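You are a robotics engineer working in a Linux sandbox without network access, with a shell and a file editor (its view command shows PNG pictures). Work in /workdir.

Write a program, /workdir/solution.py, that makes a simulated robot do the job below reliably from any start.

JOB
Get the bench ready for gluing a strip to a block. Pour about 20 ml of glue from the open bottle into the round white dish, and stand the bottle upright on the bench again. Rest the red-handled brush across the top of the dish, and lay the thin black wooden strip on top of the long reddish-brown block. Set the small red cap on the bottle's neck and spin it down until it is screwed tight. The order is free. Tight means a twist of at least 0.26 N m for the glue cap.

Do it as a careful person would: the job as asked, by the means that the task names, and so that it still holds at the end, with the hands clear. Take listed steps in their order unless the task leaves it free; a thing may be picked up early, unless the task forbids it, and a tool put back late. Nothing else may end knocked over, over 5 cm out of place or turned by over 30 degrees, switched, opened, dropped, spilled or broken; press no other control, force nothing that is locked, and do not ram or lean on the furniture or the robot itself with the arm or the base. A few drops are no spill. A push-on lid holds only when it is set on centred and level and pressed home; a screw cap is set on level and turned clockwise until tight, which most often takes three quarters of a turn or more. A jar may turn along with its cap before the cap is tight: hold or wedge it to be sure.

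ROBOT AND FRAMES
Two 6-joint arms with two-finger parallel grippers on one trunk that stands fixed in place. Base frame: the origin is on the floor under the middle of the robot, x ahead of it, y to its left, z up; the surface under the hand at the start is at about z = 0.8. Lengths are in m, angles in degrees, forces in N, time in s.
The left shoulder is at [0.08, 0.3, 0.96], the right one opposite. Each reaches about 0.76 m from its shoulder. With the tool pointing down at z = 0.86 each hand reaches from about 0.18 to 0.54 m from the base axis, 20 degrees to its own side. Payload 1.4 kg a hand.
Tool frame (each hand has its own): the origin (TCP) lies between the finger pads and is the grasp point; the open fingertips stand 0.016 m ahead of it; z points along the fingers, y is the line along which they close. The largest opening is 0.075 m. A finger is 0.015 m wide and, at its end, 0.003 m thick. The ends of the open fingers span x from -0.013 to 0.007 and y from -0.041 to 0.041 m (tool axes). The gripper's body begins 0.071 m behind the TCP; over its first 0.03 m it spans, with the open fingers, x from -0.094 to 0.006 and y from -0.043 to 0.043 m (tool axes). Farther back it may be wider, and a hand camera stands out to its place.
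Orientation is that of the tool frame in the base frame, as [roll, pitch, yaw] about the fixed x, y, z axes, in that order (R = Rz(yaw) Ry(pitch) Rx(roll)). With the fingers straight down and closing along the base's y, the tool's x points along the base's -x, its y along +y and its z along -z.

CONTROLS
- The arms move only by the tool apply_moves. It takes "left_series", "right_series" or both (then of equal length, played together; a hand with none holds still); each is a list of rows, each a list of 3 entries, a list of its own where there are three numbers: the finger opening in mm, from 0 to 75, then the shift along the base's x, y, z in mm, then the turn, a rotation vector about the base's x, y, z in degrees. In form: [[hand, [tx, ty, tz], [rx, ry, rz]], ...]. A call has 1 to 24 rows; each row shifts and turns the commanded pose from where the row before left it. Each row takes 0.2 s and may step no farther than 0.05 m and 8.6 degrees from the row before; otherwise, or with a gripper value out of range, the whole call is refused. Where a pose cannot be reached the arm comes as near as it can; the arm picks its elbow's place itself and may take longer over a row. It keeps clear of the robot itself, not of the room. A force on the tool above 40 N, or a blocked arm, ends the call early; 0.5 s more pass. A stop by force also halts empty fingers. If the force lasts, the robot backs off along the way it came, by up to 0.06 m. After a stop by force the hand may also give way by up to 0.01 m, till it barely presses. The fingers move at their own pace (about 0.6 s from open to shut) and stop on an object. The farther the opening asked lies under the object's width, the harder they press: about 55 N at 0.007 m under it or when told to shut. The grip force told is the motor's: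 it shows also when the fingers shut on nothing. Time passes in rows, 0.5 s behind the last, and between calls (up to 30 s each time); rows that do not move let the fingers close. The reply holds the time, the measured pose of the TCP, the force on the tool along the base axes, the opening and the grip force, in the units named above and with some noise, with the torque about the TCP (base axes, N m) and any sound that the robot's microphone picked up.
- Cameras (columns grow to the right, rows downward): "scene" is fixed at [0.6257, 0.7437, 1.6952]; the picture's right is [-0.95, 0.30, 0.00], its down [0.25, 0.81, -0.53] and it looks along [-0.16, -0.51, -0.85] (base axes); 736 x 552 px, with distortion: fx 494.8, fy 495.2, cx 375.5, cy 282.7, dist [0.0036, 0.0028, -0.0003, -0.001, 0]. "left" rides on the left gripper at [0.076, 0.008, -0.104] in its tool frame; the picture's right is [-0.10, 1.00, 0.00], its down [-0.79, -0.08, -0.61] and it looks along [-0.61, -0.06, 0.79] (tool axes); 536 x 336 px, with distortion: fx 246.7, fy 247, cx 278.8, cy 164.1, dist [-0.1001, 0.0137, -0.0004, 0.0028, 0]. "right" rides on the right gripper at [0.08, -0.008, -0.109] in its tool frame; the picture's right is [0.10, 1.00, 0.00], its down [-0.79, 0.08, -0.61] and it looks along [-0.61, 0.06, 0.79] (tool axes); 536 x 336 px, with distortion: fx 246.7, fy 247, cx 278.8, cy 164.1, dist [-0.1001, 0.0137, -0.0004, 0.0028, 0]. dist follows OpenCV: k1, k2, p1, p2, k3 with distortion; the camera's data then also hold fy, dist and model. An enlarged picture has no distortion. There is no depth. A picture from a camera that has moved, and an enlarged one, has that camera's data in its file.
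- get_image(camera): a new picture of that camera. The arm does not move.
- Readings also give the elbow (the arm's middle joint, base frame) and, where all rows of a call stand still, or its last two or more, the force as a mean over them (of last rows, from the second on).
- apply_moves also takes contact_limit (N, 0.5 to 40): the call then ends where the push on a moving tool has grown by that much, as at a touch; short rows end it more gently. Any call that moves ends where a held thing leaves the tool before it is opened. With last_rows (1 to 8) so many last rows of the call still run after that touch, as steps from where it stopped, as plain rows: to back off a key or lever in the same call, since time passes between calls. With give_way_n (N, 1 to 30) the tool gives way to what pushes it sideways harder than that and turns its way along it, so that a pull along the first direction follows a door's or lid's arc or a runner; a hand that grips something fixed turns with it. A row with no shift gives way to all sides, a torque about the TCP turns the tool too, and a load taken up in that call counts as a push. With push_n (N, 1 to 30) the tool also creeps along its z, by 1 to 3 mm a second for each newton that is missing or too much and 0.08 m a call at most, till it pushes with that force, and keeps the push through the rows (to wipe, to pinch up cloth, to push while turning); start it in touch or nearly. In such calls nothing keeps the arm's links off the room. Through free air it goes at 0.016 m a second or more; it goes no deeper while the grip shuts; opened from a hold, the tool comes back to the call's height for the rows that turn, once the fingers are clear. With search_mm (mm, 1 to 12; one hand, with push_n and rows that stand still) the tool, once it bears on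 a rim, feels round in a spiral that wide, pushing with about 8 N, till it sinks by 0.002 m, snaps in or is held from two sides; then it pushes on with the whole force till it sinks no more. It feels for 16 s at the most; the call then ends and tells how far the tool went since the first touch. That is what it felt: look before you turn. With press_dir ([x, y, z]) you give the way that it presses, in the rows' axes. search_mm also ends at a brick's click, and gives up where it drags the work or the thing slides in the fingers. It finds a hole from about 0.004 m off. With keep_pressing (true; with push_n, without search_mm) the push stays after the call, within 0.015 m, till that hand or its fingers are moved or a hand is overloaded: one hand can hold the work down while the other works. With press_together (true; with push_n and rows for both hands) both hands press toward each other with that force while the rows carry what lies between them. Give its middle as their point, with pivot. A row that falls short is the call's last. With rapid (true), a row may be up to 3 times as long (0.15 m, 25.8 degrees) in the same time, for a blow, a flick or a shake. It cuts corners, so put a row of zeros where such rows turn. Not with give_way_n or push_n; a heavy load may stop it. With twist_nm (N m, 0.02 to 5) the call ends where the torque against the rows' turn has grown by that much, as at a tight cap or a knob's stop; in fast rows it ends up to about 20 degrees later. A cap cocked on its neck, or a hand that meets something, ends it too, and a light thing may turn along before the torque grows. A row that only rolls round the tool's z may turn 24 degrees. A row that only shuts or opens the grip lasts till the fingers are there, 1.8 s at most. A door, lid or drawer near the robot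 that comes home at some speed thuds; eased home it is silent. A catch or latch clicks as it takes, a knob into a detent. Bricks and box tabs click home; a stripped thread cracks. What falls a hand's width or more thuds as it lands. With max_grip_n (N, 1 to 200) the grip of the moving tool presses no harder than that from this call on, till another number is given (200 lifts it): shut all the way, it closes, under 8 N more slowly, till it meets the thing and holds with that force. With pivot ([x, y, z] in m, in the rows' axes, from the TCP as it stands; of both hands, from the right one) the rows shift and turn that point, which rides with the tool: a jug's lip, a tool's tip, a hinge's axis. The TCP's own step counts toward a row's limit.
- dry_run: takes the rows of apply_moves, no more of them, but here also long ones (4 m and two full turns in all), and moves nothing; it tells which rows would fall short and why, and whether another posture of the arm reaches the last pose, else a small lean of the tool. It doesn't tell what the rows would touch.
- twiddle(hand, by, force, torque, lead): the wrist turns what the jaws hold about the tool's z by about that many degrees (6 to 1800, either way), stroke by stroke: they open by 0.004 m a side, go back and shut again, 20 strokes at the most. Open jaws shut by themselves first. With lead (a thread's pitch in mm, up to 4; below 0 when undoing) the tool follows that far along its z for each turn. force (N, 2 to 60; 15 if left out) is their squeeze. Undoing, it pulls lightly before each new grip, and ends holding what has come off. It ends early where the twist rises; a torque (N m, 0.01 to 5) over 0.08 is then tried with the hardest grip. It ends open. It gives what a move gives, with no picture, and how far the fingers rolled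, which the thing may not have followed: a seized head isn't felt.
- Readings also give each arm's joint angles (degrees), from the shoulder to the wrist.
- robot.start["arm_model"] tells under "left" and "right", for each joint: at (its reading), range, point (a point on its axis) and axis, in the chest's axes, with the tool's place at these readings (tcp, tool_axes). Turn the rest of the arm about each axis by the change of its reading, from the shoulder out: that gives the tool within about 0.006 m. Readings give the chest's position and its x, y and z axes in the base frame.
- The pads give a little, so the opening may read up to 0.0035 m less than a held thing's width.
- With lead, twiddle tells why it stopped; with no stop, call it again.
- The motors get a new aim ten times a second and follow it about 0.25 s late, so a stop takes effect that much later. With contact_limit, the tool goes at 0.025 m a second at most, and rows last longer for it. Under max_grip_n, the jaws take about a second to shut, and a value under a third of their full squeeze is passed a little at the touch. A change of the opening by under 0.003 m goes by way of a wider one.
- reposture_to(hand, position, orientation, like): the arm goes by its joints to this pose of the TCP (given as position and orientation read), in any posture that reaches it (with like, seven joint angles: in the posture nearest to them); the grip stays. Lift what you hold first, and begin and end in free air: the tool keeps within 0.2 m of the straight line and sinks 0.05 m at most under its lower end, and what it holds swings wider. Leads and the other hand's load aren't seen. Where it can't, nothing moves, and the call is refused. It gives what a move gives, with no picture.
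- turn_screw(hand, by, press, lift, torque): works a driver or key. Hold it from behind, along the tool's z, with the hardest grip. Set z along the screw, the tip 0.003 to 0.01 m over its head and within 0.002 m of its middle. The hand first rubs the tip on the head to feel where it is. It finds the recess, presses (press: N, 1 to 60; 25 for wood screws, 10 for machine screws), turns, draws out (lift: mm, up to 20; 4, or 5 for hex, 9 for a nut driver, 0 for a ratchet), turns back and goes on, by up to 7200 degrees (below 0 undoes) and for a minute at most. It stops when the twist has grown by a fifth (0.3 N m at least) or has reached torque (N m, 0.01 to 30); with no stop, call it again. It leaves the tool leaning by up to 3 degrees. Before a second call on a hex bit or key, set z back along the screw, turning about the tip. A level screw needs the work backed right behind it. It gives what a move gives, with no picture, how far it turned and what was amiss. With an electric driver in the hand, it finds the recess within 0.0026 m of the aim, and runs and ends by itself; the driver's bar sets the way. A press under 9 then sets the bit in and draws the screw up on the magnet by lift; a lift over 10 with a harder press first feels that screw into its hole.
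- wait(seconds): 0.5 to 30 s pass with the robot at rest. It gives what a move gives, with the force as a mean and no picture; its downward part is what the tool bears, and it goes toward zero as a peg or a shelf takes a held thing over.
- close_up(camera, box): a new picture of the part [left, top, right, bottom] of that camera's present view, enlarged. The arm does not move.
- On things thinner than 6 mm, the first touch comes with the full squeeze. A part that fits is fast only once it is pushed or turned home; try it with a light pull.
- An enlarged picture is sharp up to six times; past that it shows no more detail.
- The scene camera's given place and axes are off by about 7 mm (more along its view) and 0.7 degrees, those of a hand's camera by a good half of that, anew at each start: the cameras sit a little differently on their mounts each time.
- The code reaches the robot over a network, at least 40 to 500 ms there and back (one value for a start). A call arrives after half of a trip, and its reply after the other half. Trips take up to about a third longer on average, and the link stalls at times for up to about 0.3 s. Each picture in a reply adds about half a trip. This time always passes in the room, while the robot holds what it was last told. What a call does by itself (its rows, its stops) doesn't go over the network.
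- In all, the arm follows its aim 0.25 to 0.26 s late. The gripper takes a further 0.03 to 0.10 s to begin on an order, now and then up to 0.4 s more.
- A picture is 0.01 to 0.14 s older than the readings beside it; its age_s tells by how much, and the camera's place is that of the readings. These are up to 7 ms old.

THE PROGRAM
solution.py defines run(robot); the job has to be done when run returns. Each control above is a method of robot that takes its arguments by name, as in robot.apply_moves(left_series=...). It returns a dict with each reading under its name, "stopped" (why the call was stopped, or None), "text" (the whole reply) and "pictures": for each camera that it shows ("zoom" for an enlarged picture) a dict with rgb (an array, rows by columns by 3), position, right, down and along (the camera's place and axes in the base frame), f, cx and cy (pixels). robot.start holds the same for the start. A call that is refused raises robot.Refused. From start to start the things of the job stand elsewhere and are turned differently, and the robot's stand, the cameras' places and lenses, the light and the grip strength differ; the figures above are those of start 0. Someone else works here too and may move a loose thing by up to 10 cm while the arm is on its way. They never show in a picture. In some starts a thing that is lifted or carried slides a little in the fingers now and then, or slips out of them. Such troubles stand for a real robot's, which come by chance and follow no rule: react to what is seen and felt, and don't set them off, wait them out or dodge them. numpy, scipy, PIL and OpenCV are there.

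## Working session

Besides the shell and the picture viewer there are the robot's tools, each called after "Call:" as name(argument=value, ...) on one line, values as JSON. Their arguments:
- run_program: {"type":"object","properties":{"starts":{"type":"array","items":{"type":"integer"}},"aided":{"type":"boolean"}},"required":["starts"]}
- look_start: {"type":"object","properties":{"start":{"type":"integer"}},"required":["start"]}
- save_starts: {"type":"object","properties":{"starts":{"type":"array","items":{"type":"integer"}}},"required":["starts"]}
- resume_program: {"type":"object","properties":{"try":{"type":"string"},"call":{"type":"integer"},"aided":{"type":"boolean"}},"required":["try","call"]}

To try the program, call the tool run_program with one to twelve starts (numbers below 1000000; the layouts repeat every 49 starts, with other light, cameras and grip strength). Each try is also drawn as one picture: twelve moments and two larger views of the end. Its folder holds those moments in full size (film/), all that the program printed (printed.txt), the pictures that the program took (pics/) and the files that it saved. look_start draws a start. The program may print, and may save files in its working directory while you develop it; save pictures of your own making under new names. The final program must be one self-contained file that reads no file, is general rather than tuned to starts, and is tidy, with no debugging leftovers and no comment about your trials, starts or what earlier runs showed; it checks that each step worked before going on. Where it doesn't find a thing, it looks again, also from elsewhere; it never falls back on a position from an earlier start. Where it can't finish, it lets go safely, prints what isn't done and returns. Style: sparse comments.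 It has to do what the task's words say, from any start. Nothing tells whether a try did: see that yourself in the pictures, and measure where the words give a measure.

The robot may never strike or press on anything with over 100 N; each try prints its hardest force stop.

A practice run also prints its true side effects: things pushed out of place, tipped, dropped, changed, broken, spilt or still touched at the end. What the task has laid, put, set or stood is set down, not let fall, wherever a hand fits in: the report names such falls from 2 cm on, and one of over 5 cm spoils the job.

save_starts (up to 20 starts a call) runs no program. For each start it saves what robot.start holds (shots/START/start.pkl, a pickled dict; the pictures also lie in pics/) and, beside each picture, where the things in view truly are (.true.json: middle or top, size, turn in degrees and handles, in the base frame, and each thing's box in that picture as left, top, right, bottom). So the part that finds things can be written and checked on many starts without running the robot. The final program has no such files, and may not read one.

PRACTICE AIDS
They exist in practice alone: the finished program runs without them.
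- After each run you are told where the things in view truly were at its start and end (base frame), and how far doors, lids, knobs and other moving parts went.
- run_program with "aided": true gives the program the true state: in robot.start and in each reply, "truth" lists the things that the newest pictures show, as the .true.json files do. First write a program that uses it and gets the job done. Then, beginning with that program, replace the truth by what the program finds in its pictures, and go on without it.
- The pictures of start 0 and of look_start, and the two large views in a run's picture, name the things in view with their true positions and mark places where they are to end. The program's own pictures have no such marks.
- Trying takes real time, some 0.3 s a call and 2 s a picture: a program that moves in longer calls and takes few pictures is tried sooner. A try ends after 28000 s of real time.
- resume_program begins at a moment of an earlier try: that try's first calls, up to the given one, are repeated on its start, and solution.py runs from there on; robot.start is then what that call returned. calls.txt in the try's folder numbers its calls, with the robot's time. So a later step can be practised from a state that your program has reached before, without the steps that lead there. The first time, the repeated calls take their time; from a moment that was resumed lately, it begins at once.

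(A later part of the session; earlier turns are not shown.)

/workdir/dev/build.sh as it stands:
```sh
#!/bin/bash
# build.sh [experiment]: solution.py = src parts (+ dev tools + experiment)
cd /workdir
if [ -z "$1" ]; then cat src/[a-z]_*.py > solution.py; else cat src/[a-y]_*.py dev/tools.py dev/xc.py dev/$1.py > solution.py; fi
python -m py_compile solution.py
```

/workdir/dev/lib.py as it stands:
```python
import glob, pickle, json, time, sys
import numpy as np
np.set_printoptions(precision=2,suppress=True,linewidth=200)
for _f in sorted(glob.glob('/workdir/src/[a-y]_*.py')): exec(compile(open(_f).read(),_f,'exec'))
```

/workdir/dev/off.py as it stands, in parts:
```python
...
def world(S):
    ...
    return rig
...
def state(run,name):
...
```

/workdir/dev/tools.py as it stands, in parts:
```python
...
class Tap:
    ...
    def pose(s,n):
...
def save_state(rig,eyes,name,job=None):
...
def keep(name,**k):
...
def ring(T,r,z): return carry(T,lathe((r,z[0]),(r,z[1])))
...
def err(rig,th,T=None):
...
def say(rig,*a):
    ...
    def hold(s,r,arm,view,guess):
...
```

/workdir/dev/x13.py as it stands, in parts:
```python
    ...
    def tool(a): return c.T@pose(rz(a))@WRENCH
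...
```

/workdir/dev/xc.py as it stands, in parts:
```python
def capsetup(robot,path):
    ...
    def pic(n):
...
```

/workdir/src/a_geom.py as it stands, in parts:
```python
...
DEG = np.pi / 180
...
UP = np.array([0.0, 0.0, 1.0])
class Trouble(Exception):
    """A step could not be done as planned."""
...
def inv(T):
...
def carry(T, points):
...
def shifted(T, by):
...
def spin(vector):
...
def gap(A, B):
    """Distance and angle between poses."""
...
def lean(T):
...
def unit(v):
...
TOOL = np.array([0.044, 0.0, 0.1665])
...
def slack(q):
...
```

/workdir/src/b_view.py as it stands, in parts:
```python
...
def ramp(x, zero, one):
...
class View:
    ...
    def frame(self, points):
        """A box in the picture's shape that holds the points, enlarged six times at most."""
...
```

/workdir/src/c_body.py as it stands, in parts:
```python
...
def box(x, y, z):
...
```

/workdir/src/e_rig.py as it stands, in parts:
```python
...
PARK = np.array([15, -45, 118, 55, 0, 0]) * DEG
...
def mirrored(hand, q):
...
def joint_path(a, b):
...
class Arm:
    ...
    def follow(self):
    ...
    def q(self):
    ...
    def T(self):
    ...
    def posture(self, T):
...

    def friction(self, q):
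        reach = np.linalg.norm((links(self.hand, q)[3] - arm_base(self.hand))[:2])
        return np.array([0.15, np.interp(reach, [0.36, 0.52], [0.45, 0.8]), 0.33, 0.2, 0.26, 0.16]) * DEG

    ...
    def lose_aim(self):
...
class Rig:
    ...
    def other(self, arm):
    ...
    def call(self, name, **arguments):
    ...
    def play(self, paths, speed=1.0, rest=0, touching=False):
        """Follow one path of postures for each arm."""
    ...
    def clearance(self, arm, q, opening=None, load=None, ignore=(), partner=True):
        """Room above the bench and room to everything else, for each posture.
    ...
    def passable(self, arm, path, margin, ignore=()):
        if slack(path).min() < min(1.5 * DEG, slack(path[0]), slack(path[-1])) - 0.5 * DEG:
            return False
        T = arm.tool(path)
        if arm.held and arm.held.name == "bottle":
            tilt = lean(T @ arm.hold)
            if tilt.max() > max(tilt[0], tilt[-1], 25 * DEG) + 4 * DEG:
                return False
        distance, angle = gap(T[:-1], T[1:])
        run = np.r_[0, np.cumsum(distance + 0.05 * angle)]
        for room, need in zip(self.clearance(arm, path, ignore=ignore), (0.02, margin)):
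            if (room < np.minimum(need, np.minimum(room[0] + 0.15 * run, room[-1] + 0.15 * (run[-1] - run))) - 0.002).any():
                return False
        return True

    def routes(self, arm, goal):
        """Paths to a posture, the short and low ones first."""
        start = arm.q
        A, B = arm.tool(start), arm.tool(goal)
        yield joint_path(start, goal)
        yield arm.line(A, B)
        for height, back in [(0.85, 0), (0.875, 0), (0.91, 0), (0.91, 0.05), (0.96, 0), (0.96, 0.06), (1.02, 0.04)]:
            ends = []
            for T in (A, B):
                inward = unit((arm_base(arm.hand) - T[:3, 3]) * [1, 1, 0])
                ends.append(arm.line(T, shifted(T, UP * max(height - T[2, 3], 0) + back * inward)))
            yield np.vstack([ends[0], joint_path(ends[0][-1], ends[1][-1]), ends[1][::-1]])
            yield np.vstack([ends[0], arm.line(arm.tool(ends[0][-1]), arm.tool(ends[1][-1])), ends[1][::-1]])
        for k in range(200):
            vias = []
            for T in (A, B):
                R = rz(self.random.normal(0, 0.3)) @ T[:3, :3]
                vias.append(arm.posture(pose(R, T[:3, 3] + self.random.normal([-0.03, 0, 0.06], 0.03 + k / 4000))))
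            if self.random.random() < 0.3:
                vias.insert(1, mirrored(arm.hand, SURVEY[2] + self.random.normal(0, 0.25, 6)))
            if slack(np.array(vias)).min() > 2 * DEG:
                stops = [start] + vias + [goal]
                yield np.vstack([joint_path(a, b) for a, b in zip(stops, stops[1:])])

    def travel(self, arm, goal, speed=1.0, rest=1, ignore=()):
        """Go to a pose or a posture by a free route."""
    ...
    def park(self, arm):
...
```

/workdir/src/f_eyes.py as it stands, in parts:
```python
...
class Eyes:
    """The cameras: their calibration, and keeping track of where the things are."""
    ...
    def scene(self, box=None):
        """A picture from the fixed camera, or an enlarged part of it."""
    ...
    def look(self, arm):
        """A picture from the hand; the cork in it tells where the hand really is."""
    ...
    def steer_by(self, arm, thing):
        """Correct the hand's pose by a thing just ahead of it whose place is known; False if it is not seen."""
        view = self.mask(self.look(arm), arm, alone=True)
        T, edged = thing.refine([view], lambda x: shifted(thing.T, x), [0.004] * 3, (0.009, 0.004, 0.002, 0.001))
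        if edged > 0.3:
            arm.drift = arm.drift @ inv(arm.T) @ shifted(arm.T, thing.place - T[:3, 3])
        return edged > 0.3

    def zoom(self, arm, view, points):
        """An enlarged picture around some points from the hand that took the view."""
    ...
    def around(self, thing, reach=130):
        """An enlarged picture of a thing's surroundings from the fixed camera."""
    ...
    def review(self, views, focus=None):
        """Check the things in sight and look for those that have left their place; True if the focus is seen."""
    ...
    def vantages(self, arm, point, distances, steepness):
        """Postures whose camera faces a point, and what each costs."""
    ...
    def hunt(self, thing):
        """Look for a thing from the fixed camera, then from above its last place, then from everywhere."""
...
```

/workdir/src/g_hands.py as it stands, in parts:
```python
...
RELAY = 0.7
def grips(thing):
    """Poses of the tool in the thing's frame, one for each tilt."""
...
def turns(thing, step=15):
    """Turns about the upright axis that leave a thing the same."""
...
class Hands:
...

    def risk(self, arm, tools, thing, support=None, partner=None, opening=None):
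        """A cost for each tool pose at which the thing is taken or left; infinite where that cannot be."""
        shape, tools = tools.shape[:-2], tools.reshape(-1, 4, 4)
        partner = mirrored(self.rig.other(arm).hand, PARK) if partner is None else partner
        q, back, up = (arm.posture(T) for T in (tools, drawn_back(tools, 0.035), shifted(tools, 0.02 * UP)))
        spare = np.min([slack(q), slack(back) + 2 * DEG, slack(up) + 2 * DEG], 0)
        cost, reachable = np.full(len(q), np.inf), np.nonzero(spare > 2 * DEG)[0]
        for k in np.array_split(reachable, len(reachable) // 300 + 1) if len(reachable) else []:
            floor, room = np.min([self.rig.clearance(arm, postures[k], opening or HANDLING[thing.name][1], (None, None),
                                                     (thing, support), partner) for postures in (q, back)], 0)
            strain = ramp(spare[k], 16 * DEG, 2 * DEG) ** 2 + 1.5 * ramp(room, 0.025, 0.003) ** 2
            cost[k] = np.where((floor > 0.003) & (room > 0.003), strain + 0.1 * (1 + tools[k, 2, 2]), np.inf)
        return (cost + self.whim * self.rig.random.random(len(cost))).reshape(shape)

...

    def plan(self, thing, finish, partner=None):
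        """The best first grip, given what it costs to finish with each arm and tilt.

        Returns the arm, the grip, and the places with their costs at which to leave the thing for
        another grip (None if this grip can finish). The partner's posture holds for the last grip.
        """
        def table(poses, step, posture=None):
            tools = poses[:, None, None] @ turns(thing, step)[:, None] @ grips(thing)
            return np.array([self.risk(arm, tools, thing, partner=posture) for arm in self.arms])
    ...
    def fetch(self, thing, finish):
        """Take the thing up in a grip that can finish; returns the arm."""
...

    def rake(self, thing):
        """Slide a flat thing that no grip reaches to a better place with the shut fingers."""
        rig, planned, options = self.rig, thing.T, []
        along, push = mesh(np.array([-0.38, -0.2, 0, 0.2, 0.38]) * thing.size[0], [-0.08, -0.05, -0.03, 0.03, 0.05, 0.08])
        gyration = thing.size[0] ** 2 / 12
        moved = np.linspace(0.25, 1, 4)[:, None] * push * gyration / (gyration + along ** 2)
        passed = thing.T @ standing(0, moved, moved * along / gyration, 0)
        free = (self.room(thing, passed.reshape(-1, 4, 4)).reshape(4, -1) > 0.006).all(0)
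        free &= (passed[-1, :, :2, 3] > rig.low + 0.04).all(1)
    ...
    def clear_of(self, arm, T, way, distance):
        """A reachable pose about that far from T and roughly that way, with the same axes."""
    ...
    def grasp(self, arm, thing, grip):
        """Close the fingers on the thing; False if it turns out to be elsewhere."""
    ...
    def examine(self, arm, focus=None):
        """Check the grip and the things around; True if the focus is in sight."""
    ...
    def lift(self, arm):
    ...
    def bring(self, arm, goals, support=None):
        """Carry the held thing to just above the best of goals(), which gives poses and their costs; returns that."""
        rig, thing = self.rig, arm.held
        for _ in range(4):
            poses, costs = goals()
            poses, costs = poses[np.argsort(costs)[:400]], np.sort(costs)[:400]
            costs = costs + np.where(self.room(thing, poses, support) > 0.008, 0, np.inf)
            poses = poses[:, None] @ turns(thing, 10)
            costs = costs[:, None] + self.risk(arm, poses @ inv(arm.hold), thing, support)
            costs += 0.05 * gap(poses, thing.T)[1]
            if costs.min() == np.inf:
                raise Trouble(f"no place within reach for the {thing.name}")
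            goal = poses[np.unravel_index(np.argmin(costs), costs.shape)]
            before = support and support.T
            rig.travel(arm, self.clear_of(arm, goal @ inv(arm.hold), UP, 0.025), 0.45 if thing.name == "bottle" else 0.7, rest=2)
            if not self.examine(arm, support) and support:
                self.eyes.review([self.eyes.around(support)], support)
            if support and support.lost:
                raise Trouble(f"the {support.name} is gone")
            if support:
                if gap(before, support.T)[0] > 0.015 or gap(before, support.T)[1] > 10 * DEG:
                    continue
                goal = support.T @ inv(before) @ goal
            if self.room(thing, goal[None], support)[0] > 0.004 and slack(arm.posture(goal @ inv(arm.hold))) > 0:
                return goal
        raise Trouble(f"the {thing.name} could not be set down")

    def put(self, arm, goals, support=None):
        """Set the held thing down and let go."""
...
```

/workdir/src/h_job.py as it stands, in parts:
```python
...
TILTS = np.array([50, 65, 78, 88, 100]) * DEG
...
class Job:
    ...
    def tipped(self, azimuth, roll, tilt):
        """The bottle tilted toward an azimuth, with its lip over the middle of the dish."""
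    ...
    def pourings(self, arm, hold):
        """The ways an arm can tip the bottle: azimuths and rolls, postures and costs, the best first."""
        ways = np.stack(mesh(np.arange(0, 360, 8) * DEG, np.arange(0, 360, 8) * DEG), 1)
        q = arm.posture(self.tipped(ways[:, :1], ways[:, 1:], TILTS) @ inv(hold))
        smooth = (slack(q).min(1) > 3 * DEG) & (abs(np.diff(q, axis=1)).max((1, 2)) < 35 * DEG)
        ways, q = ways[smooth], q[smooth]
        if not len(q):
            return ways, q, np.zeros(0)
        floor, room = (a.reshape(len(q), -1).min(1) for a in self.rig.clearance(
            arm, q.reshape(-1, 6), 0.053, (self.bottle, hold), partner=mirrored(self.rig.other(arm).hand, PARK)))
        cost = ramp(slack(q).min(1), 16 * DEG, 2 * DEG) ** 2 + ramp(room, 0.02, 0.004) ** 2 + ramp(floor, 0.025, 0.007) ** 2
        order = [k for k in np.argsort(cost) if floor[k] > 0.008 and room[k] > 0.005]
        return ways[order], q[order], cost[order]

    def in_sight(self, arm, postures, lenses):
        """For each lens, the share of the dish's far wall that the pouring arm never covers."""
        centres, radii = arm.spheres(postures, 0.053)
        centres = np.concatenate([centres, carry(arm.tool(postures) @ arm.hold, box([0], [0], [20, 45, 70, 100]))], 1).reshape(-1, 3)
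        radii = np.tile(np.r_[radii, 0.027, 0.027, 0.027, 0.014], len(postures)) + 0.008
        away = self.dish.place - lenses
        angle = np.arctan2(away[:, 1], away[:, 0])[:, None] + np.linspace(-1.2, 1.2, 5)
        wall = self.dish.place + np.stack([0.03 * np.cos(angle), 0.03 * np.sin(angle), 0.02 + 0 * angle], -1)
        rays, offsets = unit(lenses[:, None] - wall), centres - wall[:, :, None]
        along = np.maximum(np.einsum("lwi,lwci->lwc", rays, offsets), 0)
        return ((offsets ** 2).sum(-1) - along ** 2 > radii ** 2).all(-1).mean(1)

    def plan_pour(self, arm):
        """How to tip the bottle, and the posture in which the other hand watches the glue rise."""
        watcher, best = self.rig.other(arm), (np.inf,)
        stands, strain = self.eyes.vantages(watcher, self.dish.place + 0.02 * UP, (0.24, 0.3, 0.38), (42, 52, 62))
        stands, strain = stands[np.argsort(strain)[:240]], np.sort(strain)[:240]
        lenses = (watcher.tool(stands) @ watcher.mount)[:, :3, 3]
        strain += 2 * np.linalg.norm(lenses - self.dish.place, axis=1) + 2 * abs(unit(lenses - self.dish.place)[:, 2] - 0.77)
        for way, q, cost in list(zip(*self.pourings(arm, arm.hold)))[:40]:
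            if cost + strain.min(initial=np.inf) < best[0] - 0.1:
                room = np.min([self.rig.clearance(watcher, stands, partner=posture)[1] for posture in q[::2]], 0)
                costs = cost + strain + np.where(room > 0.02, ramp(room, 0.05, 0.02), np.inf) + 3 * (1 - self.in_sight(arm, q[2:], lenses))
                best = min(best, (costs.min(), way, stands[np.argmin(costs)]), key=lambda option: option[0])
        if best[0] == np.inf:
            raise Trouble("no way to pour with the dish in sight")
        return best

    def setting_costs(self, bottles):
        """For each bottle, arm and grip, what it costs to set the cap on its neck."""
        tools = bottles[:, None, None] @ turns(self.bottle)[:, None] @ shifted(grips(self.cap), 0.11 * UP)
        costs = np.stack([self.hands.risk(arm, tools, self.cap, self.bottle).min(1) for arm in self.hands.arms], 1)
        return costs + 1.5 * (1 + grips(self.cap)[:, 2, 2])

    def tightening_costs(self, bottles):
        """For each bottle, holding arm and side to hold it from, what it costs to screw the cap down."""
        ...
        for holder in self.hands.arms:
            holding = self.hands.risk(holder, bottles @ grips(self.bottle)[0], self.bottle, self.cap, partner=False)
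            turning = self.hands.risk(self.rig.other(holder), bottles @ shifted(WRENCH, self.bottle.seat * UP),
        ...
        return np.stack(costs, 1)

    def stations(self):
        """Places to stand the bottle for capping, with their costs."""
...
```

View /tmp/v.png

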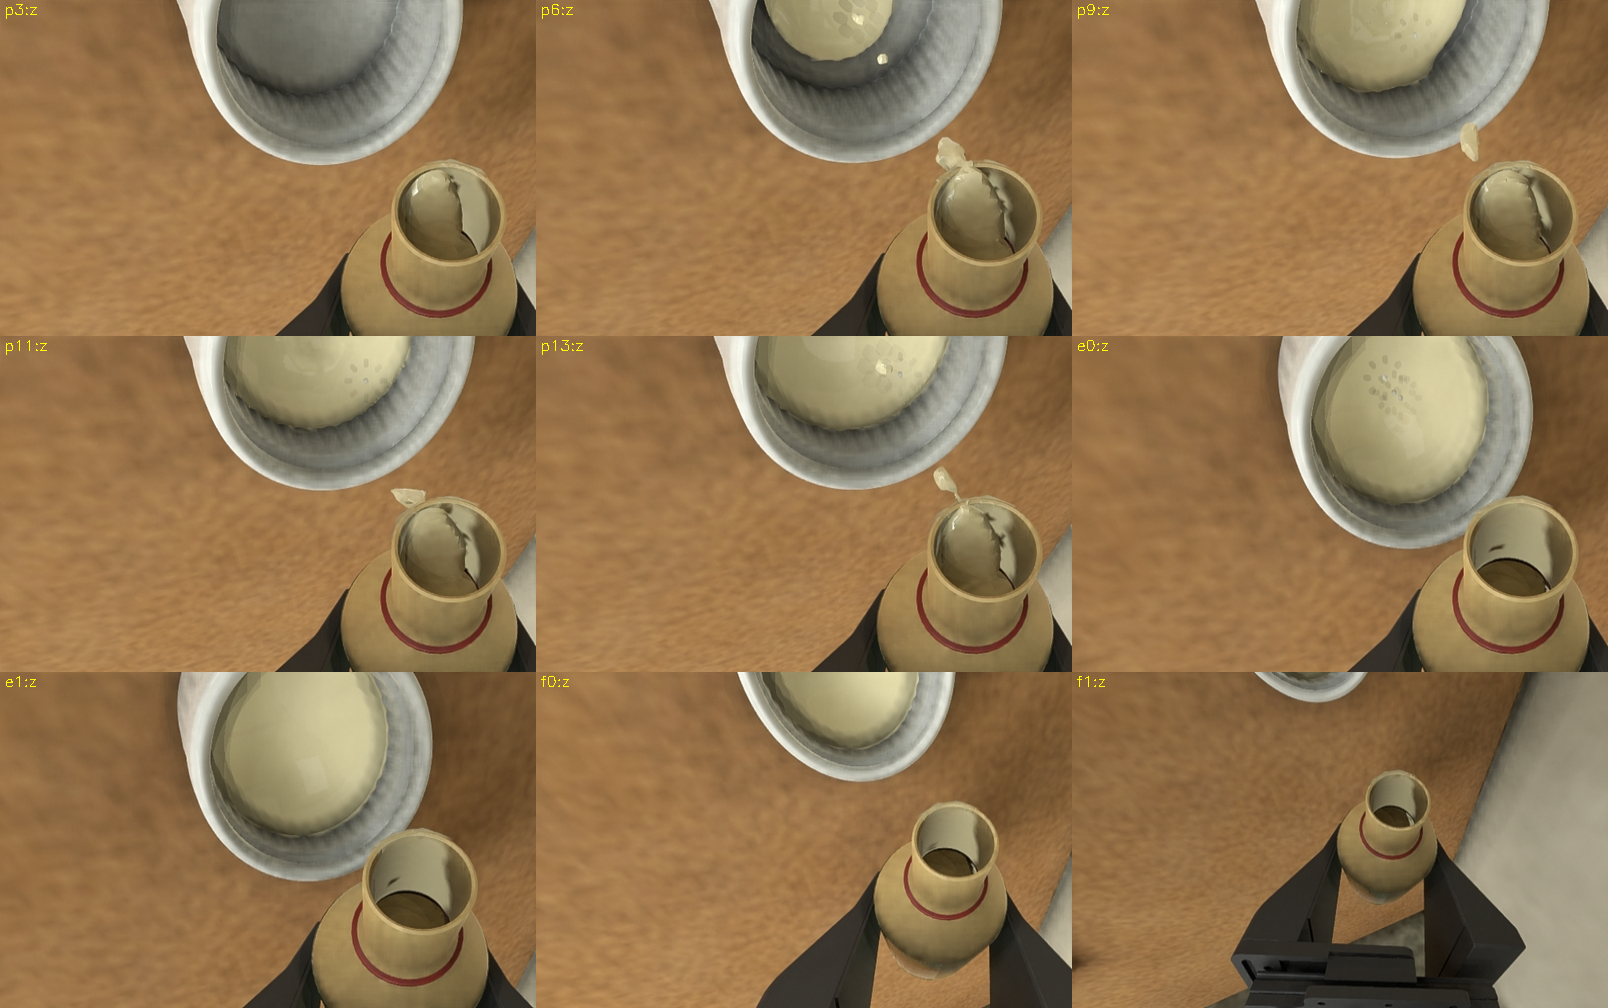

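```bash
cd /workdir; python - <<'E'
s=open('src/h_job.py').read()
new='''    def aim_bottle(self):
        """Bring the tilted bottle over the dish and the other hand's camera to bear on it; returns the arm and the way."""
        rig, eyes, hands, dish = self.rig, self.eyes, self.hands, self.dish
        if dish.T is None or dish.lost:
            eyes.hunt(dish)
        finish = np.full((2, len(grips(self.bottle))), np.inf)
        finish[:, 0] = [self.pourings(arm, inv(grips(self.bottle)[0]))[2].min(initial=np.inf) for arm in hands.arms]
        arm = hands.fetch(self.bottle, finish)
        watcher = rig.other(arm)
        for _ in range(3):
            planned = dish.T
            _, way, stand = self.plan_pour(arm)
            rig.travel(arm, self.tipped(*way, TILTS[0]) @ inv(arm.hold), 0.45, rest=2)
            hands.examine(arm)
            rig.travel(watcher, stand, rest=2)
            if eyes.review([eyes.look(watcher)], dish) and gap(planned, dish.T)[0] < 0.012:
                return arm, way
            rig.park(watcher)
            if dish.lost:
                break
        raise Trouble("the dish is not under the bottle")

    def tip(self, arm, way, tilt, speed=0.4):
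        tilts = np.linspace(lean(self.bottle.T), tilt, 12)
        self.rig.play({arm: arm.posture(self.tipped(*way, tilts) @ inv(arm.hold))}, speed, rest=1)

    def setting_costs('''
s=s.replace('    def setting_costs(',new,1)
open('src/h_job.py','w').write(s)
E
cat > dev/x14.py <<'E'
def run(robot):
    capsetup(robot,'/workdir/runs/016_start1/state_survey.pkl')
    for a in rig.arms.values(): a.lose_aim()
    d=job.dish
    arm,way=job.aim_bottle(); w=rig.other(arm); save_state(rig,eyes,'aimed'); keep('way',way=way)
    v=eyes.look(w); keep('v',v=v,s=eyes.around(d),own=eyes.look(arm)); n=[0]
    def shot(tag=''):
        z=eyes.zoom(w,v,ring(d.T,40,(0,35))); keep(f'p{n[0]}',z=z,t=tap.t,tilt=lean(b.T)/DEG,b=b.T,d=d.T,truth=tap.truth['bottle']); say(rig,'shot',n[0],tag,f'{lean(b.T)/DEG:.1f}',err(rig,b),err(rig,d),tap.t); n[0]+=1
    shot(); job.tip(arm,way,72*DEG); H.examine(arm); shot()
    for k,ts in enumerate([[78,80,82,83,84,85,86,87,88,88.5],[87,88.5,89.5,90],[88,90,91,92]]):
        for t in ts: job.tip(arm,way,t*DEG); shot(t)
        job.tip(arm,way,70*DEG,.8); shot('back'); rig.call('wait',seconds=1.5); shot('rest'); keep(f's{k}',s=eyes.scene(eyes.overview.frame(ring(d.T,40,(0,35))))); save_state(rig,eyes,f'level{k}')
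    print(tap.wall)
E
dev/build.sh x14
```

```text
(no output)
```

Call:
resume_program(try="016_start1", call=21, aided=true)

```text
start 1: the program crashed; ended at 54 s after 15 calls; force stops 0; side effects: glue is still touched; picture: runs/033_start1/film.png
truly, at the start (base frame, m): glue bottle middle [0.423, 0.109, 0.857], turned 100.0 degrees; glue dish middle [0.639, -0.141, 0.817], turned -142.0 degrees; cork-faced assembly bench top [0.54, 0.07, 0.8], turned -180.0 degrees; glue brush middle [0.545, 0.365, 0.808], turned 62.0 degrees; ebony strip middle [0.388, -0.087, 0.803], turned 82.0 degrees; mahogany block middle [0.379, -0.267, 0.809], turned -96.0 degrees; glue cap middle [0.469, 0.17, 0.812], turned -180.0 degrees; felt buffing block middle [0.639, 0.19, 0.815], turned -180.0 degrees
truly, at the end (base frame, m): glue bottle middle [0.423, 0.109, 0.883], turned 100.0 degrees; glue dish middle [0.639, -0.141, 0.817], turned -142.0 degrees; cork-faced assembly bench top [0.54, 0.07, 0.8], turned -180.0 degrees; glue brush middle [0.545, 0.365, 0.808], turned 62.0 degrees; ebony strip middle [0.388, -0.087, 0.803], turned 82.0 degrees; mahogany block middle [0.379, -0.267, 0.809], turned -96.0 degrees; glue cap middle [0.469, 0.17, 0.812], turned -180.0 degrees; felt buffing block middle [0.639, 0.19, 0.815], turned -180.0 degrees
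Traceback (most recent call last):
  File "solution.py", line 1907, in run
    arm,way=job.aim_bottle(); w=rig.other(arm); save_state(rig,eyes,'aimed'); keep('way',way=way)
            ~~~~~~~~~~~~~~^^
  File "solution.py", line 1682, in aim_bottle
    rig.travel(arm, self.tipped(*way, TILTS[0]) @ inv(arm.hold), 0.45, rest=2)
    ~~~~~~~~~~^^^^^^^^^^^^^^^^^^^^^^^^^^^^^^^^^^^^^^^^^^^^^^^^^^^^^^^^^^^^^^^^
  File "solution.py", line 979, in travel
    raise Trouble(f"no free route for the {arm.hand} arm")
<run_path>.Trouble: no free route for the right arm
```

```bash
cd /workdir/dev; cat ../runs/033_start1/log.txt; cat > t18.py <<'E'
from off import *
rig,eyes=state('016_start1','survey'); job=Job(rig,eyes); H=job.hands; b=job.bottle
for a in H.arms: a.reading=mirrored(a.hand,PARK)
finish=np.full((2,7),np.inf); finish[:,0]=[job.pourings(a,inv(grips(b)[0]))[2].min(initial=np.inf) for a in H.arms]
arm,grip,relay=H.plan(b,finish); print(arm.hand,relay,finish[:,0])
arm.reading=arm.posture(shifted(b.T@grip,.03*UP))-arm.offset; arm.held,arm.hold=b,inv(grip); arm.follow(); arm.width=.053; arm.opening=0
c,way,stand=job.plan_pour(arm); print(c,way/DEG,arm.q/DEG)
goal=arm.posture(job.tipped(*way,TILTS[0])@inv(arm.hold)); print(goal/DEG,rig.clearance(arm,goal[None]))
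for k,p in zip(range(16),rig.routes(arm,goal)):
    f,r=rig.clearance(arm,p); print(k,round(slack(p).min()/DEG),round(lean(arm.tool(p)@arm.hold).max()/DEG),f.min().round(3),r.min().round(3),rig.passable(arm,p,.008))
E
python t18.py
```

```text
[25 39s]   confirm bottle 0.96 0.98 bare 0.22 [ 1.2 -0.5  0. ] lean 0/0 was [ 0.7 -0.7  0. ] lean 0/0
[25 39s]   confirm cap 0.95 0.14 bare 0.00 [ 0.3 -0.3  0. ] lean 0/0 was [ 0.4 -0.2  0. ] lean 0/0
[27 42s]   confirm bottle 0.95 0.96 bare 0.26 [ 1.4 -0.7  0. ] lean 0/0 was [ 1.2 -0.5  0. ] lean 0/0
[29 44s]   confirm bottle 0.91 0.93 bare 0.23 [ 1.1 -0.6  0. ] lean 0/0 was [ 1.4 -0.7  0. ] lean 0/0
[33 50s]   confirm bottle 0.87 0.87 bare 0.28 [ 0.9 -0.5  0. ] lean 0/0 was [ 1.2 -0.4  0. ] lean 0/0
[33 50s]   hold bottle 0.87 change [ 0.5  0.6 -0.4] [ 0. -0. -0.] belief [ 0.9 -0.5  0. ] lean 0/0 w 0.0524
[33 50s] grasp right bottle tilt -55 x 2 True [ 0.9 -0.5  0. ] lean 0/0 w 0.0524 drift [-1.9 -0.1  1.2]
[36 53s]   hold bottle 0.84 change [ 1.3 -0.9  0.2] [-1. -1.  0.] belief [ 0.5 -0.5  0.3] lean 1/1 w 0.0524
right None [inf  0.]
1.043620529875927 [128. 328.] [ 65.08  61.92  57.3   53.8   54.7  -98.53]
[  2.52  53.6   65.18  23.1  -16.31  93.29] (array([0.03]), array([0.02]))
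0 19 83 -0.022 -0.017 False
1 -62 50 0.023 -0.011 False
2 19 83 -0.022 -0.017 False
3 -62 50 0.023 -0.011 False
4 19 83 -0.022 -0.017 False
5 -62 50 0.023 -0.011 False
6 19 83 0.003 -0.012 False
7 -62 50 0.033 0.016 False
8 19 82 0.001 -0.011 False
9 -61 50 0.033 0.018 False
10 19 83 0.033 0.018 False
11 -62 50 0.033 0.018 False
12 19 82 0.033 0.018 False
13 -61 50 0.033 0.018 False
14 16 82 0.033 0.018 False
15 -61 50 0.033 0.018 False
```

```bash
cd /workdir; python - <<'E'
s=open('src/e_rig.py').read()
s=s.replace('''            if tilt.max() > max(tilt[0], tilt[-1], 25 * DEG) + 4 * DEG:
''','''            if tilt.max() > max(tilt[0], tilt[-1], 56 * DEG) + 2 * DEG:
''')
s=s.replace('''            yield np.vstack([ends[0], arm.line(arm.tool(ends[0][-1]), arm.tool(ends[1][-1])), ends[1][::-1]])
''','''            yield np.vstack([ends[0], arm.line(arm.tool(ends[0][-1]), arm.tool(ends[1][-1])), ends[1][::-1]])
            if arm.held and arm.held.name == "bottle":
                stops = [ends[0][-1], *map(arm.levelled, np.linspace(ends[0][-1], ends[1][-1], 5)[1:-1]), ends[1][-1]]
                yield np.vstack([ends[0], *map(joint_path, stops, stops[1:]), ends[1][::-1]])
''')
s=s.replace('''                yield np.vstack([joint_path(a, b) for a, b in zip(stops, stops[1:])])
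''','''                yield np.vstack(list(map(joint_path, stops, stops[1:])))
''')
s=s.replace('''    def friction(self, q):
''','''    def levelled(self, q):
        """The nearest posture with the wrist in the same place in which the load leans by less than 50 degrees."""
        T = self.tool(q)
        wrist = carry(T, -TOOL)[0]
        R = spin(box(*[np.arange(-900, 901, 100)] * 2, [0])) @ T[:3, :3]
        near = self.posture(pose(R, wrist + R @ TOOL))
        good = (lean(R @ self.hold[:3, :3]) < 50 * DEG) & (slack(near) > 2 * DEG)
        return near[np.argmin(np.linalg.norm(near - q, axis=1) + 9 * ~good)]

    def friction(self, q):
''')
open('src/e_rig.py','w').write(s)
s=open('src/g_hands.py').read()
s=s.replace('''            costs = costs[:, None] + self.risk(arm, poses @ inv(arm.hold), thing, support)
            costs += 0.05 * gap(poses, thing.T)[1]
''','''            tools = poses @ inv(arm.hold)
            costs = costs[:, None] + self.risk(arm, tools, thing, support) + 0.1 * abs(arm.posture(tools) - arm.q).max(-1)
''')
open('src/g_hands.py','w').write(s)
s=open('src/h_job.py').read()
s=s.replace('''ramp(floor, 0.025, 0.007) ** 2
        order''','''ramp(floor, 0.025, 0.007) ** 2
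        cost += 0.15 * abs(q[:, 0] - arm.q).max(1) * bool(arm.held)
        order''')
open('src/h_job.py','w').write(s)
E
cd dev; cat > t18.py <<'E'
from off import *
def route(rig,arm,goal):
    for margin in (0.022,0.008):
        for k,p in enumerate(rig.routes(arm,goal)):
            if rig.passable(arm,p,margin):
                r=f'r{k}{"" if margin>.01 else "!"} {lean(arm.tool(p)@arm.hold).max()/DEG if arm.held else 0:.0f}'; arm.reading=goal; arm.follow(); return r
    arm.reading=goal; arm.follow(); return 'NO ROUTE'
for S in map(int,sys.argv[1:]):
    rig=world(S); eyes=Eyes(rig); job=Job(rig,eyes); H=job.hands; b=job.bottle; t0=time.process_time()
    finish=np.full((2,7),np.inf); finish[:,0]=[job.pourings(a,inv(grips(b)[0]))[2].min(initial=np.inf) for a in H.arms]
    line=f'{S:2d}'
    for _ in range(3):
        arm,grip,relay=H.plan(b,finish)
        if relay is None: break
        b.T=relay[0][np.argmin(relay[1])]; line+=' relay'
    arm.reading=arm.posture(shifted(b.T@grip,.03*UP)); arm.held,arm.hold=b,inv(grip); arm.follow(); arm.width=.053; arm.opening=0
    line+=f' {arm.hand} q6 {arm.q[5]/DEG:.0f}'
    c,way,stand=job.plan_pour(arm); goal=arm.posture(job.tipped(*way,TILTS[0])@inv(arm.hold))
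    line+=f' cost {c:.2f} q6 {goal[5]/DEG:.0f} '+route(rig,arm,goal); w=rig.other(arm); line+=' | watcher '+route(rig,w,stand)+' back '+route(rig,w,mirrored(w.hand,PARK))
    poses,costs=job.stations(); poses=poses[:,None]@turns(b,10); tools=poses@inv(arm.hold); costs=costs[:,None]+H.risk(arm,tools,b)+.1*abs(arm.posture(tools)-arm.q).max(-1)
    k=np.unravel_index(np.argmin(costs),costs.shape); goal=arm.posture(H.clear_of(arm,tools[k],UP,.025))
    line+=f' | station {costs.min():.2f} q6 {goal[5]/DEG:.0f} '+route(rig,arm,goal)
    print(line,f'{time.process_time()-t0:.0f}s',flush=True)
E
export OMP_NUM_THREADS=1; (python t18.py $(seq 0 2 39) > /tmp/a.txt 2>&1 &) ; python t18.py $(seq 1 2 39) > /tmp/b.txt 2>&1; sleep 15; sort -n /tmp/a.txt /tmp/b.txt
```

```text
 0 relay left q6 95 cost 1.29 q6 -65 r19 53 | watcher r0 0 back r0 0 | station 0.49 q6 -58 r8 50 7s
 1 right q6 -98 cost 1.51 q6 83 r19 56 | watcher r0 0 back r0 0 | station 0.62 q6 98 r17 50 3s
 2 relay left q6 -101 cost 0.99 q6 -88 r9 50 | watcher r0 0 back r0 0 | station 0.57 q6 -68 r8 50 2s
 3 relay right q6 -103 cost 1.58 q6 97 NO ROUTE | watcher r0 0 back r0 0 | station 0.68 q6 77 r12 50 3s
 4 relay right q6 -87 cost 1.59 q6 87 r19! 52 | watcher r0 0 back r0 0 | station 0.69 q6 68 r12 50 2s
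 5 left q6 109 cost 1.46 q6 -99 NO ROUTE | watcher r0 0 back r0 0 | station 0.81 q6 -94 r9 50 3s
 6 left q6 -74 cost 0.93 q6 -55 r8 50 | watcher r0 0 back r0 0 | station 0.64 q6 -106 r8 50 1s
 7 relay right q6 -102 cost 5.16 q6 -82 r0 50 | watcher r0 0 back r0 0 | station 0.52 q6 -87 r8 50 4s
 8 relay right q6 100 cost 1.12 q6 82 r14 50 | watcher r0 0 back r0 0 | station 0.57 q6 65 r14 50 2s
 9 left q6 96 cost 1.43 q6 -84 r19 53 | watcher r0 0 back r0 0 | station 0.51 q6 -83 r11 50 5s
10 left q6 95 cost 1.44 q6 -85 r19! 56 | watcher r0 0 back r0 0 | station 0.62 q6 -57 r12 50 4s
11 relay right q6 -101 cost 1.82 q6 109 NO ROUTE | watcher r0 0 back r0 0 | station 0.59 q6 80 r9 50 2s
12 relay right q6 96 cost 1.17 q6 62 r8 50 | watcher r0 0 back r0 0 | station 0.61 q6 63 r14 50 2s
13 relay right q6 -91 cost 5.93 q6 111 r19! 52 | watcher r0 0 back r0 0 | station 0.74 q6 81 r9 50 3s
14 relay right q6 -98 cost 1.55 q6 97 NO ROUTE | watcher r0 0 back r0 0 | station 0.62 q6 61 r9 50 3s
15 relay left q6 -82 cost 0.91 q6 -57 r1 50 | watcher r0 0 back r0 0 | station 0.72 q6 103 r16 53 2s
16 relay left q6 98 cost 3.52 q6 103 r11 50 | watcher r0 0 back r0 0 | station 0.51 q6 70 r1 50 8s
17 relay right q6 -104 cost 5.02 q6 -104 r8 50 | watcher r0 0 back r0 0 | station 0.75 q6 -63 r1 50 4s
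18 right q6 -69 cost 1.50 q6 87 r19 52 | watcher r0 0 back r0 0 | station 0.62 q6 61 r12 50 2s
19 right q6 103 cost 1.08 q6 62 r8 50 | watcher r0 0 back r0 0 | station 0.43 q6 59 r14 50 4s
20 right q6 101 cost 1.20 q6 71 r14 50 | watcher r0 0 back r0 0 | station 0.57 q6 72 r14 50 1s
21 right q6 -66 cost 5.30 q6 -75 r1 50 | watcher r0 0 back r0 0 | station 0.52 q6 -97 r1 50 1s
22 right q6 84 cost 1.72 q6 99 r12 50 | watcher r0 0 back r0 0 | station 0.61 q6 78 r12 50 1s
23 right q6 99 cost 1.07 q6 46 r0 50 | watcher r0 0 back r0 0 | station 0.77 q6 104 r8 50 3s
24 relay right q6 103 cost 1.16 q6 99 r12 50 | watcher r0 0 back r0 0 | station 0.97 q6 -79 NO ROUTE 1s
25 right q6 -70 cost 5.05 q6 -99 r9 50 | watcher r0 0 back r0 0 | station 0.50 q6 -75 r9 50 2s
26 relay right q6 98 cost 1.95 q6 88 r14 50 | watcher r0 0 back r0 0 | station 0.57 q6 61 r12 50 2s
27 left q6 -88 cost 0.90 q6 -63 r1 50 | watcher r0 0 back r0 0 | station 0.54 q6 -86 r1 50 1s
28 relay right q6 -101 cost 1.52 q6 83 r19 55 | watcher r0 0 back r0 0 | station 0.54 q6 56 r9 50 3s
29 right q6 -106 cost 1.73 q6 101 NO ROUTE | watcher r0 0 back r0 0 | station 0.70 q6 48 r9 50 1s
30 right q6 -102 cost 1.59 q6 88 r19 57 | watcher r0 0 back r0 0 | station 0.92 q6 56 r9 50 1s
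31 right q6 -104 cost 1.65 q6 95 NO ROUTE | watcher r0 0 back r0 0 | station 0.72 q6 94 r14 50 1s
32 right q6 -106 cost 2.96 q6 -48 r0 50 | watcher r0 0 back r0 0 | station 0.54 q6 -102 r0 50 4s
33 relay right q6 -101 cost 1.58 q6 92 r19 58 | watcher r0 0 back r0 0 | station 0.63 q6 66 r12 50 2s
34 right q6 -100 cost 1.59 q6 84 r19 55 | watcher r0 0 back r0 0 | station 0.62 q6 80 r12 50 1s
35 relay right q6 101 cost 1.20 q6 90 r14 50 | watcher r0 0 back r0 0 | station 0.76 q6 78 r14 50 1s
36 left q6 102 cost 1.44 q6 -75 r19 54 | watcher r0 0 back r0 0 | station 0.55 q6 -75 r17 50 4s
37 right q6 -68 cost 4.36 q6 -86 r1 50 | watcher r1 0 back r1 0 | station 0.41 q6 -65 r1 50 7s
38 relay left q6 -104 cost 1.01 q6 -78 r1 50 | watcher r0 0 back r0 0 | station 0.53 q6 -84 r12 50 1s
39 left q6 68 cost 1.21 q6 -68 r19 51 | watcher r0 0 back r0 0 | station 0.69 q6 -53 r9 50 7s
```

```bash
cd /workdir; python - <<'E'
s=open('src/g_hands.py').read()
a=s.index('    def plan(self'); b=s.index('    def rake(self')
s=s[:a]+'''    def plan(self, thing, finish, rolls=None):
        """The best first grip, given what it costs to finish with each arm and tilt, and the wrists' rolls for that.

        Returns the arm, the grip, and the places with their costs at which to leave the thing for
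        another grip (None if this grip can finish). The arm is None if no grip reaches the thing.
        """
        def tables(poses, step):
            tools = poses[:, None, None] @ turns(thing, step)[:, None] @ grips(thing)
            costs = np.array([self.risk(arm, tools, thing) for arm in self.arms])
            last = costs + finish[:, None, None]
            for k, roll in enumerate(rolls or []):
                last[k] += 2 * ramp(abs(self.arms[k].posture(tools)[..., 5] - roll), 70 * DEG, 130 * DEG)
            return costs, last

        def choice(costs):
            a, _, k, t = np.unravel_index(np.argmin(costs), costs.shape)
            return self.arms[a], turns(thing, 5)[k] @ grips(thing)[t]

        here, direct = tables(thing.T[None], 5)
        if direct.min() < RELAY + 0.1 + finish.min():
            return *choice(direct), None
        spots = self.spots(thing)
        spots = spots[np.linalg.norm(spots[:, :3, 3] - thing.place, axis=1) > (0.03 if thing.round else 0)]
        way = 0.3 * np.linalg.norm(spots[:, :3, 3] - thing.place, axis=1)
        costs, last = tables(spots, 15)
        costs, lying = costs.min(2) + way[:, None], last.min((0, 2, 3))
        onward = (costs + lying[:, None]).min(1) + RELAY
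        lying = np.minimum(lying, (costs + onward[:, None]).min((0, 2)))
        onward = (costs + lying[:, None]).min(1) + RELAY
        indirect = here + onward[:, None, None]
        if min(direct.min(), indirect.min()) == np.inf:
            if onward.min() < np.inf and not thing.round:
                return None, None, None
            raise Trouble(f"no way to take the {thing.name} where it is needed")
        if direct.min() <= indirect.min():
            return *choice(direct), None
        return *choice(indirect), (spots, lying + way)

    def fetch(self, thing, finish, rolls=None):
        """Take the thing up in a grip that can finish, after shifting it if need be; returns the arm."""
        for _ in range(8):
            if thing.T is None or thing.lost:
                self.eyes.hunt(thing)
            arm, grip, relay = self.plan(thing, finish, rolls)
            if arm is None:
                self.rake(thing)
                continue
            self.rig.park(self.rig.other(arm))
            if self.grasp(arm, thing, grip):
                self.lift(arm)
                if relay is None:
                    return arm
                self.put(arm, lambda: relay)
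        raise Trouble(f"the {thing.name} could not be brought within reach")

'''+s[b:]
s=s.replace('''            costs = costs[:, None] + self.risk(arm, tools, thing, support) + 0.1 * abs(arm.posture(tools) - arm.q).max(-1)
''','''            swing = abs(arm.posture(tools) - arm.q).max(-1)
            costs = costs[:, None] + self.risk(arm, tools, thing, support) + 0.1 * swing
            costs += 2 * ramp(swing, 100 * DEG, 140 * DEG) * (thing.name == "bottle")
''')
s=s.replace('''    def risk(self, arm, tools, thing, support=None, partner=None, opening=None):''','''    def risk(self, arm, tools, thing, support=None, alone=False, opening=None):''')
s=s.replace('''        partner = mirrored(self.rig.other(arm).hand, PARK) if partner is None else partner
''','''        partner = False if alone else mirrored(self.rig.other(arm).hand, PARK)
''')
open('src/g_hands.py','w').write(s)

s=open('src/h_job.py').read()
s=s.replace('partner=False','alone=True')
s=s.replace('''        cost += 0.15 * abs(q[:, 0] - arm.q).max(1) * bool(arm.held)
''','''        if arm.held:
            cost += 2 * ramp(abs(q[:, 0, 5] - arm.q[5]), 80 * DEG, 130 * DEG)
''')
s=s.replace('def in_sight(self, arm, postures, lenses)','def in_sight(self, arm, hold, postures, lenses)').replace('arm.tool(postures) @ arm.hold, box','arm.tool(postures) @ hold, box')
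a=s.index('    def plan_pour('); b=s.index('    def tip(')
s=s[:a]+'''    def plan_pour(self, arm, hold):
        """The cost, the way to tip the bottle, the wrist's roll, and the posture in which the other hand watches."""
        watcher, best = self.rig.other(arm), (np.inf, None, 0, None)
        stands, strain = self.eyes.vantages(watcher, self.dish.place + 0.02 * UP, (0.24, 0.3, 0.38), (42, 52, 62))
        stands, strain = stands[np.argsort(strain)[:240]], np.sort(strain)[:240]
        lenses = (watcher.tool(stands) @ watcher.mount)[:, :3, 3]
        strain += 2 * np.linalg.norm(lenses - self.dish.place, axis=1) + 2 * abs(unit(lenses - self.dish.place)[:, 2] - 0.77)
        for way, q, cost in list(zip(*self.pourings(arm, hold)))[:50]:
            if cost + strain.min(initial=np.inf) < best[0] - 0.1:
                room = np.min([self.rig.clearance(watcher, stands, partner=posture)[1] for posture in q[::2]], 0)
                costs = cost + strain + np.where(room > 0.02, ramp(room, 0.05, 0.02), np.inf)
                costs += 4 * (1 - self.in_sight(arm, hold, q[2:], lenses))
                best = min(best, (costs.min(), way, q[0, 5], stands[np.argmin(costs)]), key=lambda option: option[0])
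        return best

    def aim_bottle(self):
        """Bring the tilted bottle over the dish and the other hand's camera to bear on it; returns the arm and the way."""
        rig, eyes, hands, dish = self.rig, self.eyes, self.hands, self.dish
        if dish.T is None or dish.lost:
            eyes.hunt(dish)
        finish = np.full((2, len(grips(self.bottle))), np.inf)
        finish[:, 0], _, rolls, _ = zip(*(self.plan_pour(arm, inv(grips(self.bottle)[0])) for arm in hands.arms))
        arm = hands.fetch(self.bottle, finish, rolls)
        watcher = rig.other(arm)
        for _ in range(3):
            planned = dish.T
            cost, way, _, stand = self.plan_pour(arm, arm.hold)
            if cost == np.inf:
                raise Trouble("no way to pour with the dish in sight")
            rig.travel(arm, self.tipped(*way, TILTS[0]) @ inv(arm.hold), 0.45, rest=2)
            hands.examine(arm)
            rig.travel(watcher, stand, rest=2)
            if eyes.review([eyes.look(watcher)], dish) and gap(planned, dish.T)[0] < 0.012:
                return arm, way
            rig.park(watcher)
            if dish.lost:
                break
        raise Trouble("the dish is not under the bottle")

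'''+s[b:]
open('src/h_job.py','w').write(s)
s=open('dev/t18.py').read()
s=s.replace("finish[:,0]=[job.pourings(a,inv(grips(b)[0]))[2].min(initial=np.inf) for a in H.arms]","finish[:,0],_,rolls,_=zip(*(job.plan_pour(a,inv(grips(b)[0])) for a in H.arms))").replace("H.plan(b,finish)","H.plan(b,finish,rolls)").replace("c,way,stand=job.plan_pour(arm)","c,way,_,stand=job.plan_pour(arm,arm.hold)").replace("+.1*abs(arm.posture(tools)-arm.q).max(-1)","+.1*(sw:=abs(arm.posture(tools)-arm.q).max(-1))+2*ramp(sw,100*DEG,140*DEG)")
open('dev/t18.py','w').write(s)
E
cd dev; export OMP_NUM_THREADS=1; (python t18.py $(seq 0 2 39) > /tmp/a.txt 2>&1 &) ; python t18.py $(seq 1 2 39) > /tmp/b.txt 2>&1; sleep 15; sort -n /tmp/a.txt /tmp/b.txt | sed 's/| watcher r0 0 back r0 0//'
```

```text
 0 relay left q6 -89 cost 0.94 q6 -67 r1 50  | station 0.49 q6 -58 r1 50 5s
 1 right q6 101 cost 1.04 q6 84 r17 50  | station 0.69 q6 94 r17 50 4s
 2 relay left q6 -101 cost 0.90 q6 -88 r9 50  | station 0.57 q6 -68 r8 50 10s
 3 relay right q6 103 cost 1.10 q6 98 r12 50  | station 0.69 q6 77 r9 50 3s
 4 relay right q6 95 cost 1.35 q6 91 r12 50  | station 0.68 q6 76 r12 50 2s
 5 relay left q6 -87 cost 0.92 q6 -102 r8 50  | station 0.88 q6 -53 r9 50 6s
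 6 left q6 -74 cost 0.91 q6 -49 r8 50  | station 0.65 q6 -106 r8 50 9s
 7 relay right q6 93 cost 1.04 q6 69 r17 50  | station 0.69 q6 78 r17 50 5s
 8 relay right q6 100 cost 1.04 q6 83 r17 50  | station 0.57 q6 61 r8 50 5s
 9 left q6 -99 cost 0.95 q6 -90 r1 50  | station 0.49 q6 -83 r11 50 9s
10 relay left q6 -76 cost 0.97 q6 -89 r8 50  | station 0.60 q6 -57 r12 50 5s
11 relay right q6 99 cost 1.38 q6 109 r12 50  | station 0.58 q6 72 r9 50 2s
12 relay right q6 96 cost 1.08 q6 57 r8 50  | station 0.63 q6 63 r14 50 3s
13 relay right q6 102 cost 3.17 q6 110 r11 50  | station 0.74 q6 90 r9 50 2s
14 relay right q6 94 cost 1.04 q6 97 r12 50  | station 0.62 q6 61 r9 50 4s
15 relay left q6 -82 cost 0.87 q6 -51 r1 50  | station 0.85 q6 -38 r9 50 9s
16 relay left q6 -86 cost 0.92 q6 -51 r1 50  | station 0.52 q6 -78 r14 50 10s
17 relay right q6 101 cost 1.06 q6 89 r12 50  | station 0.66 q6 70 r12 50 3s
18 relay right q6 101 cost 1.09 q6 88 r12 50  | station 0.61 q6 61 r12 50 2s
19 right q6 103 cost 0.92 q6 40 r8 50  | station 0.50 q6 59 r17 50 15s
20 right q6 101 cost 1.11 q6 87 r12 50  | station 0.58 q6 72 r11 50 1s
21 right q6 63 cost 1.30 q6 59 r14 50  | station 0.66 q6 72 r14 50 1s
22 right q6 84 cost 1.62 q6 92 r12 50  | station 0.62 q6 59 r12 50 1s
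23 right q6 99 cost 0.93 q6 54 r0 50  | station 0.76 q6 104 r14 50 8s
24 relay right q6 103 cost 1.07 q6 99 r12 50  | station 1.06 q6 105 r17 50 1s
25 relay right q6 93 cost 0.99 q6 59 r14 50  | station 0.68 q6 70 r14 50 4s
26 relay right q6 98 cost 1.84 q6 82 r12 50  | station 0.58 q6 61 r12 50 2s
27 left q6 -88 cost 0.82 q6 -63 r1 50  | station 0.54 q6 -86 r1 50 9s
28 relay right q6 98 cost 1.00 q6 82 r12 50  | station 0.54 q6 56 r12 50 5s
29 right q6 105 cost 1.28 q6 106 r12 50  | station 0.67 q6 48 r9 50 1s
30 relay right q6 102 cost 1.10 q6 89 r8 50  | station 0.91 q6 56 r9 50 1s
31 relay right q6 94 cost 1.12 q6 98 r12 50  | station 0.73 q6 94 r12 50 1s
32 relay right q6 98 cost 1.08 q6 81 r12 50  | station 0.45 q6 57 r11 50 6s
33 relay right q6 98 cost 1.15 q6 88 r12 50  | station 0.66 q6 67 r12 50 2s
34 relay right q6 103 cost 1.13 q6 84 r14 50  | station 0.73 q6 88 r14 50 1s
35 relay right q6 101 cost 1.11 q6 89 r11 50  | station 0.76 q6 78 r12 50 2s
36 relay left q6 -83 cost 0.98 q6 -77 r14 50  | station 0.54 q6 -75 r14 50 7s
37 right q6 99 cost 0.94 q6 60 r12 50  | station 0.55 q6 63 r12 50 6s
38 relay left q6 -104 cost 0.91 q6 -78 r1 50  | station 0.53 q6 -84 r12 50 6s
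39 relay right q6 95 cost 0.91 q6 59 r17 50  | station 0.50 q6 56 r17 50 8s
```

```bash
cd /workdir; dev/build.sh x14
```

```text
(no output)
```

Call:
resume_program(try="016_start1", call=21, aided=true)

```text
start 1: the program ran to its end; ended at 133 s after 81 calls; force stops 0; side effects: glue tipped; glue is still touched; picture: runs/034_start1/film.png
truly, at the start (base frame, m): glue bottle middle [0.423, 0.109, 0.857], turned 100.0 degrees; glue dish middle [0.639, -0.141, 0.817], turned -142.0 degrees; cork-faced assembly bench top [0.54, 0.07, 0.8], turned -180.0 degrees; glue brush middle [0.545, 0.365, 0.808], turned 62.0 degrees; ebony strip middle [0.388, -0.087, 0.803], turned 82.0 degrees; mahogany block middle [0.379, -0.267, 0.809], turned -96.0 degrees; glue cap middle [0.469, 0.17, 0.812], turned -180.0 degrees; felt buffing block middle [0.639, 0.19, 0.815], turned -180.0 degrees
truly, at the end (base frame, m): glue bottle middle [0.681, -0.178, 0.886], turned 52.0 degrees; glue dish middle [0.639, -0.141, 0.817], turned -142.0 degrees; cork-faced assembly bench top [0.54, 0.07, 0.8], turned -180.0 degrees; glue brush middle [0.545, 0.365, 0.808], turned 62.0 degrees; ebony strip middle [0.388, -0.087, 0.803], turned 82.0 degrees; mahogany block middle [0.379, -0.267, 0.809], turned -96.0 degrees; glue cap middle [0.469, 0.17, 0.812], turned -180.0 degrees; felt buffing block middle [0.639, 0.19, 0.815], turned -180.0 degrees
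state aimed call 44 t 78.9
state level0 call 76 t 106.3
state level1 call 89 t 118.8
state level2 call 102 t 131.9
{'apply_moves': [38, 430.814138174057, 95.30000000000001], 'get_image': [10, 13.335169315338135, 0.0], 'close_up': [30, 86.91471934318542, 0.0], 'wait': [3, 30.780681133270264, 7.599999999999994]}
```

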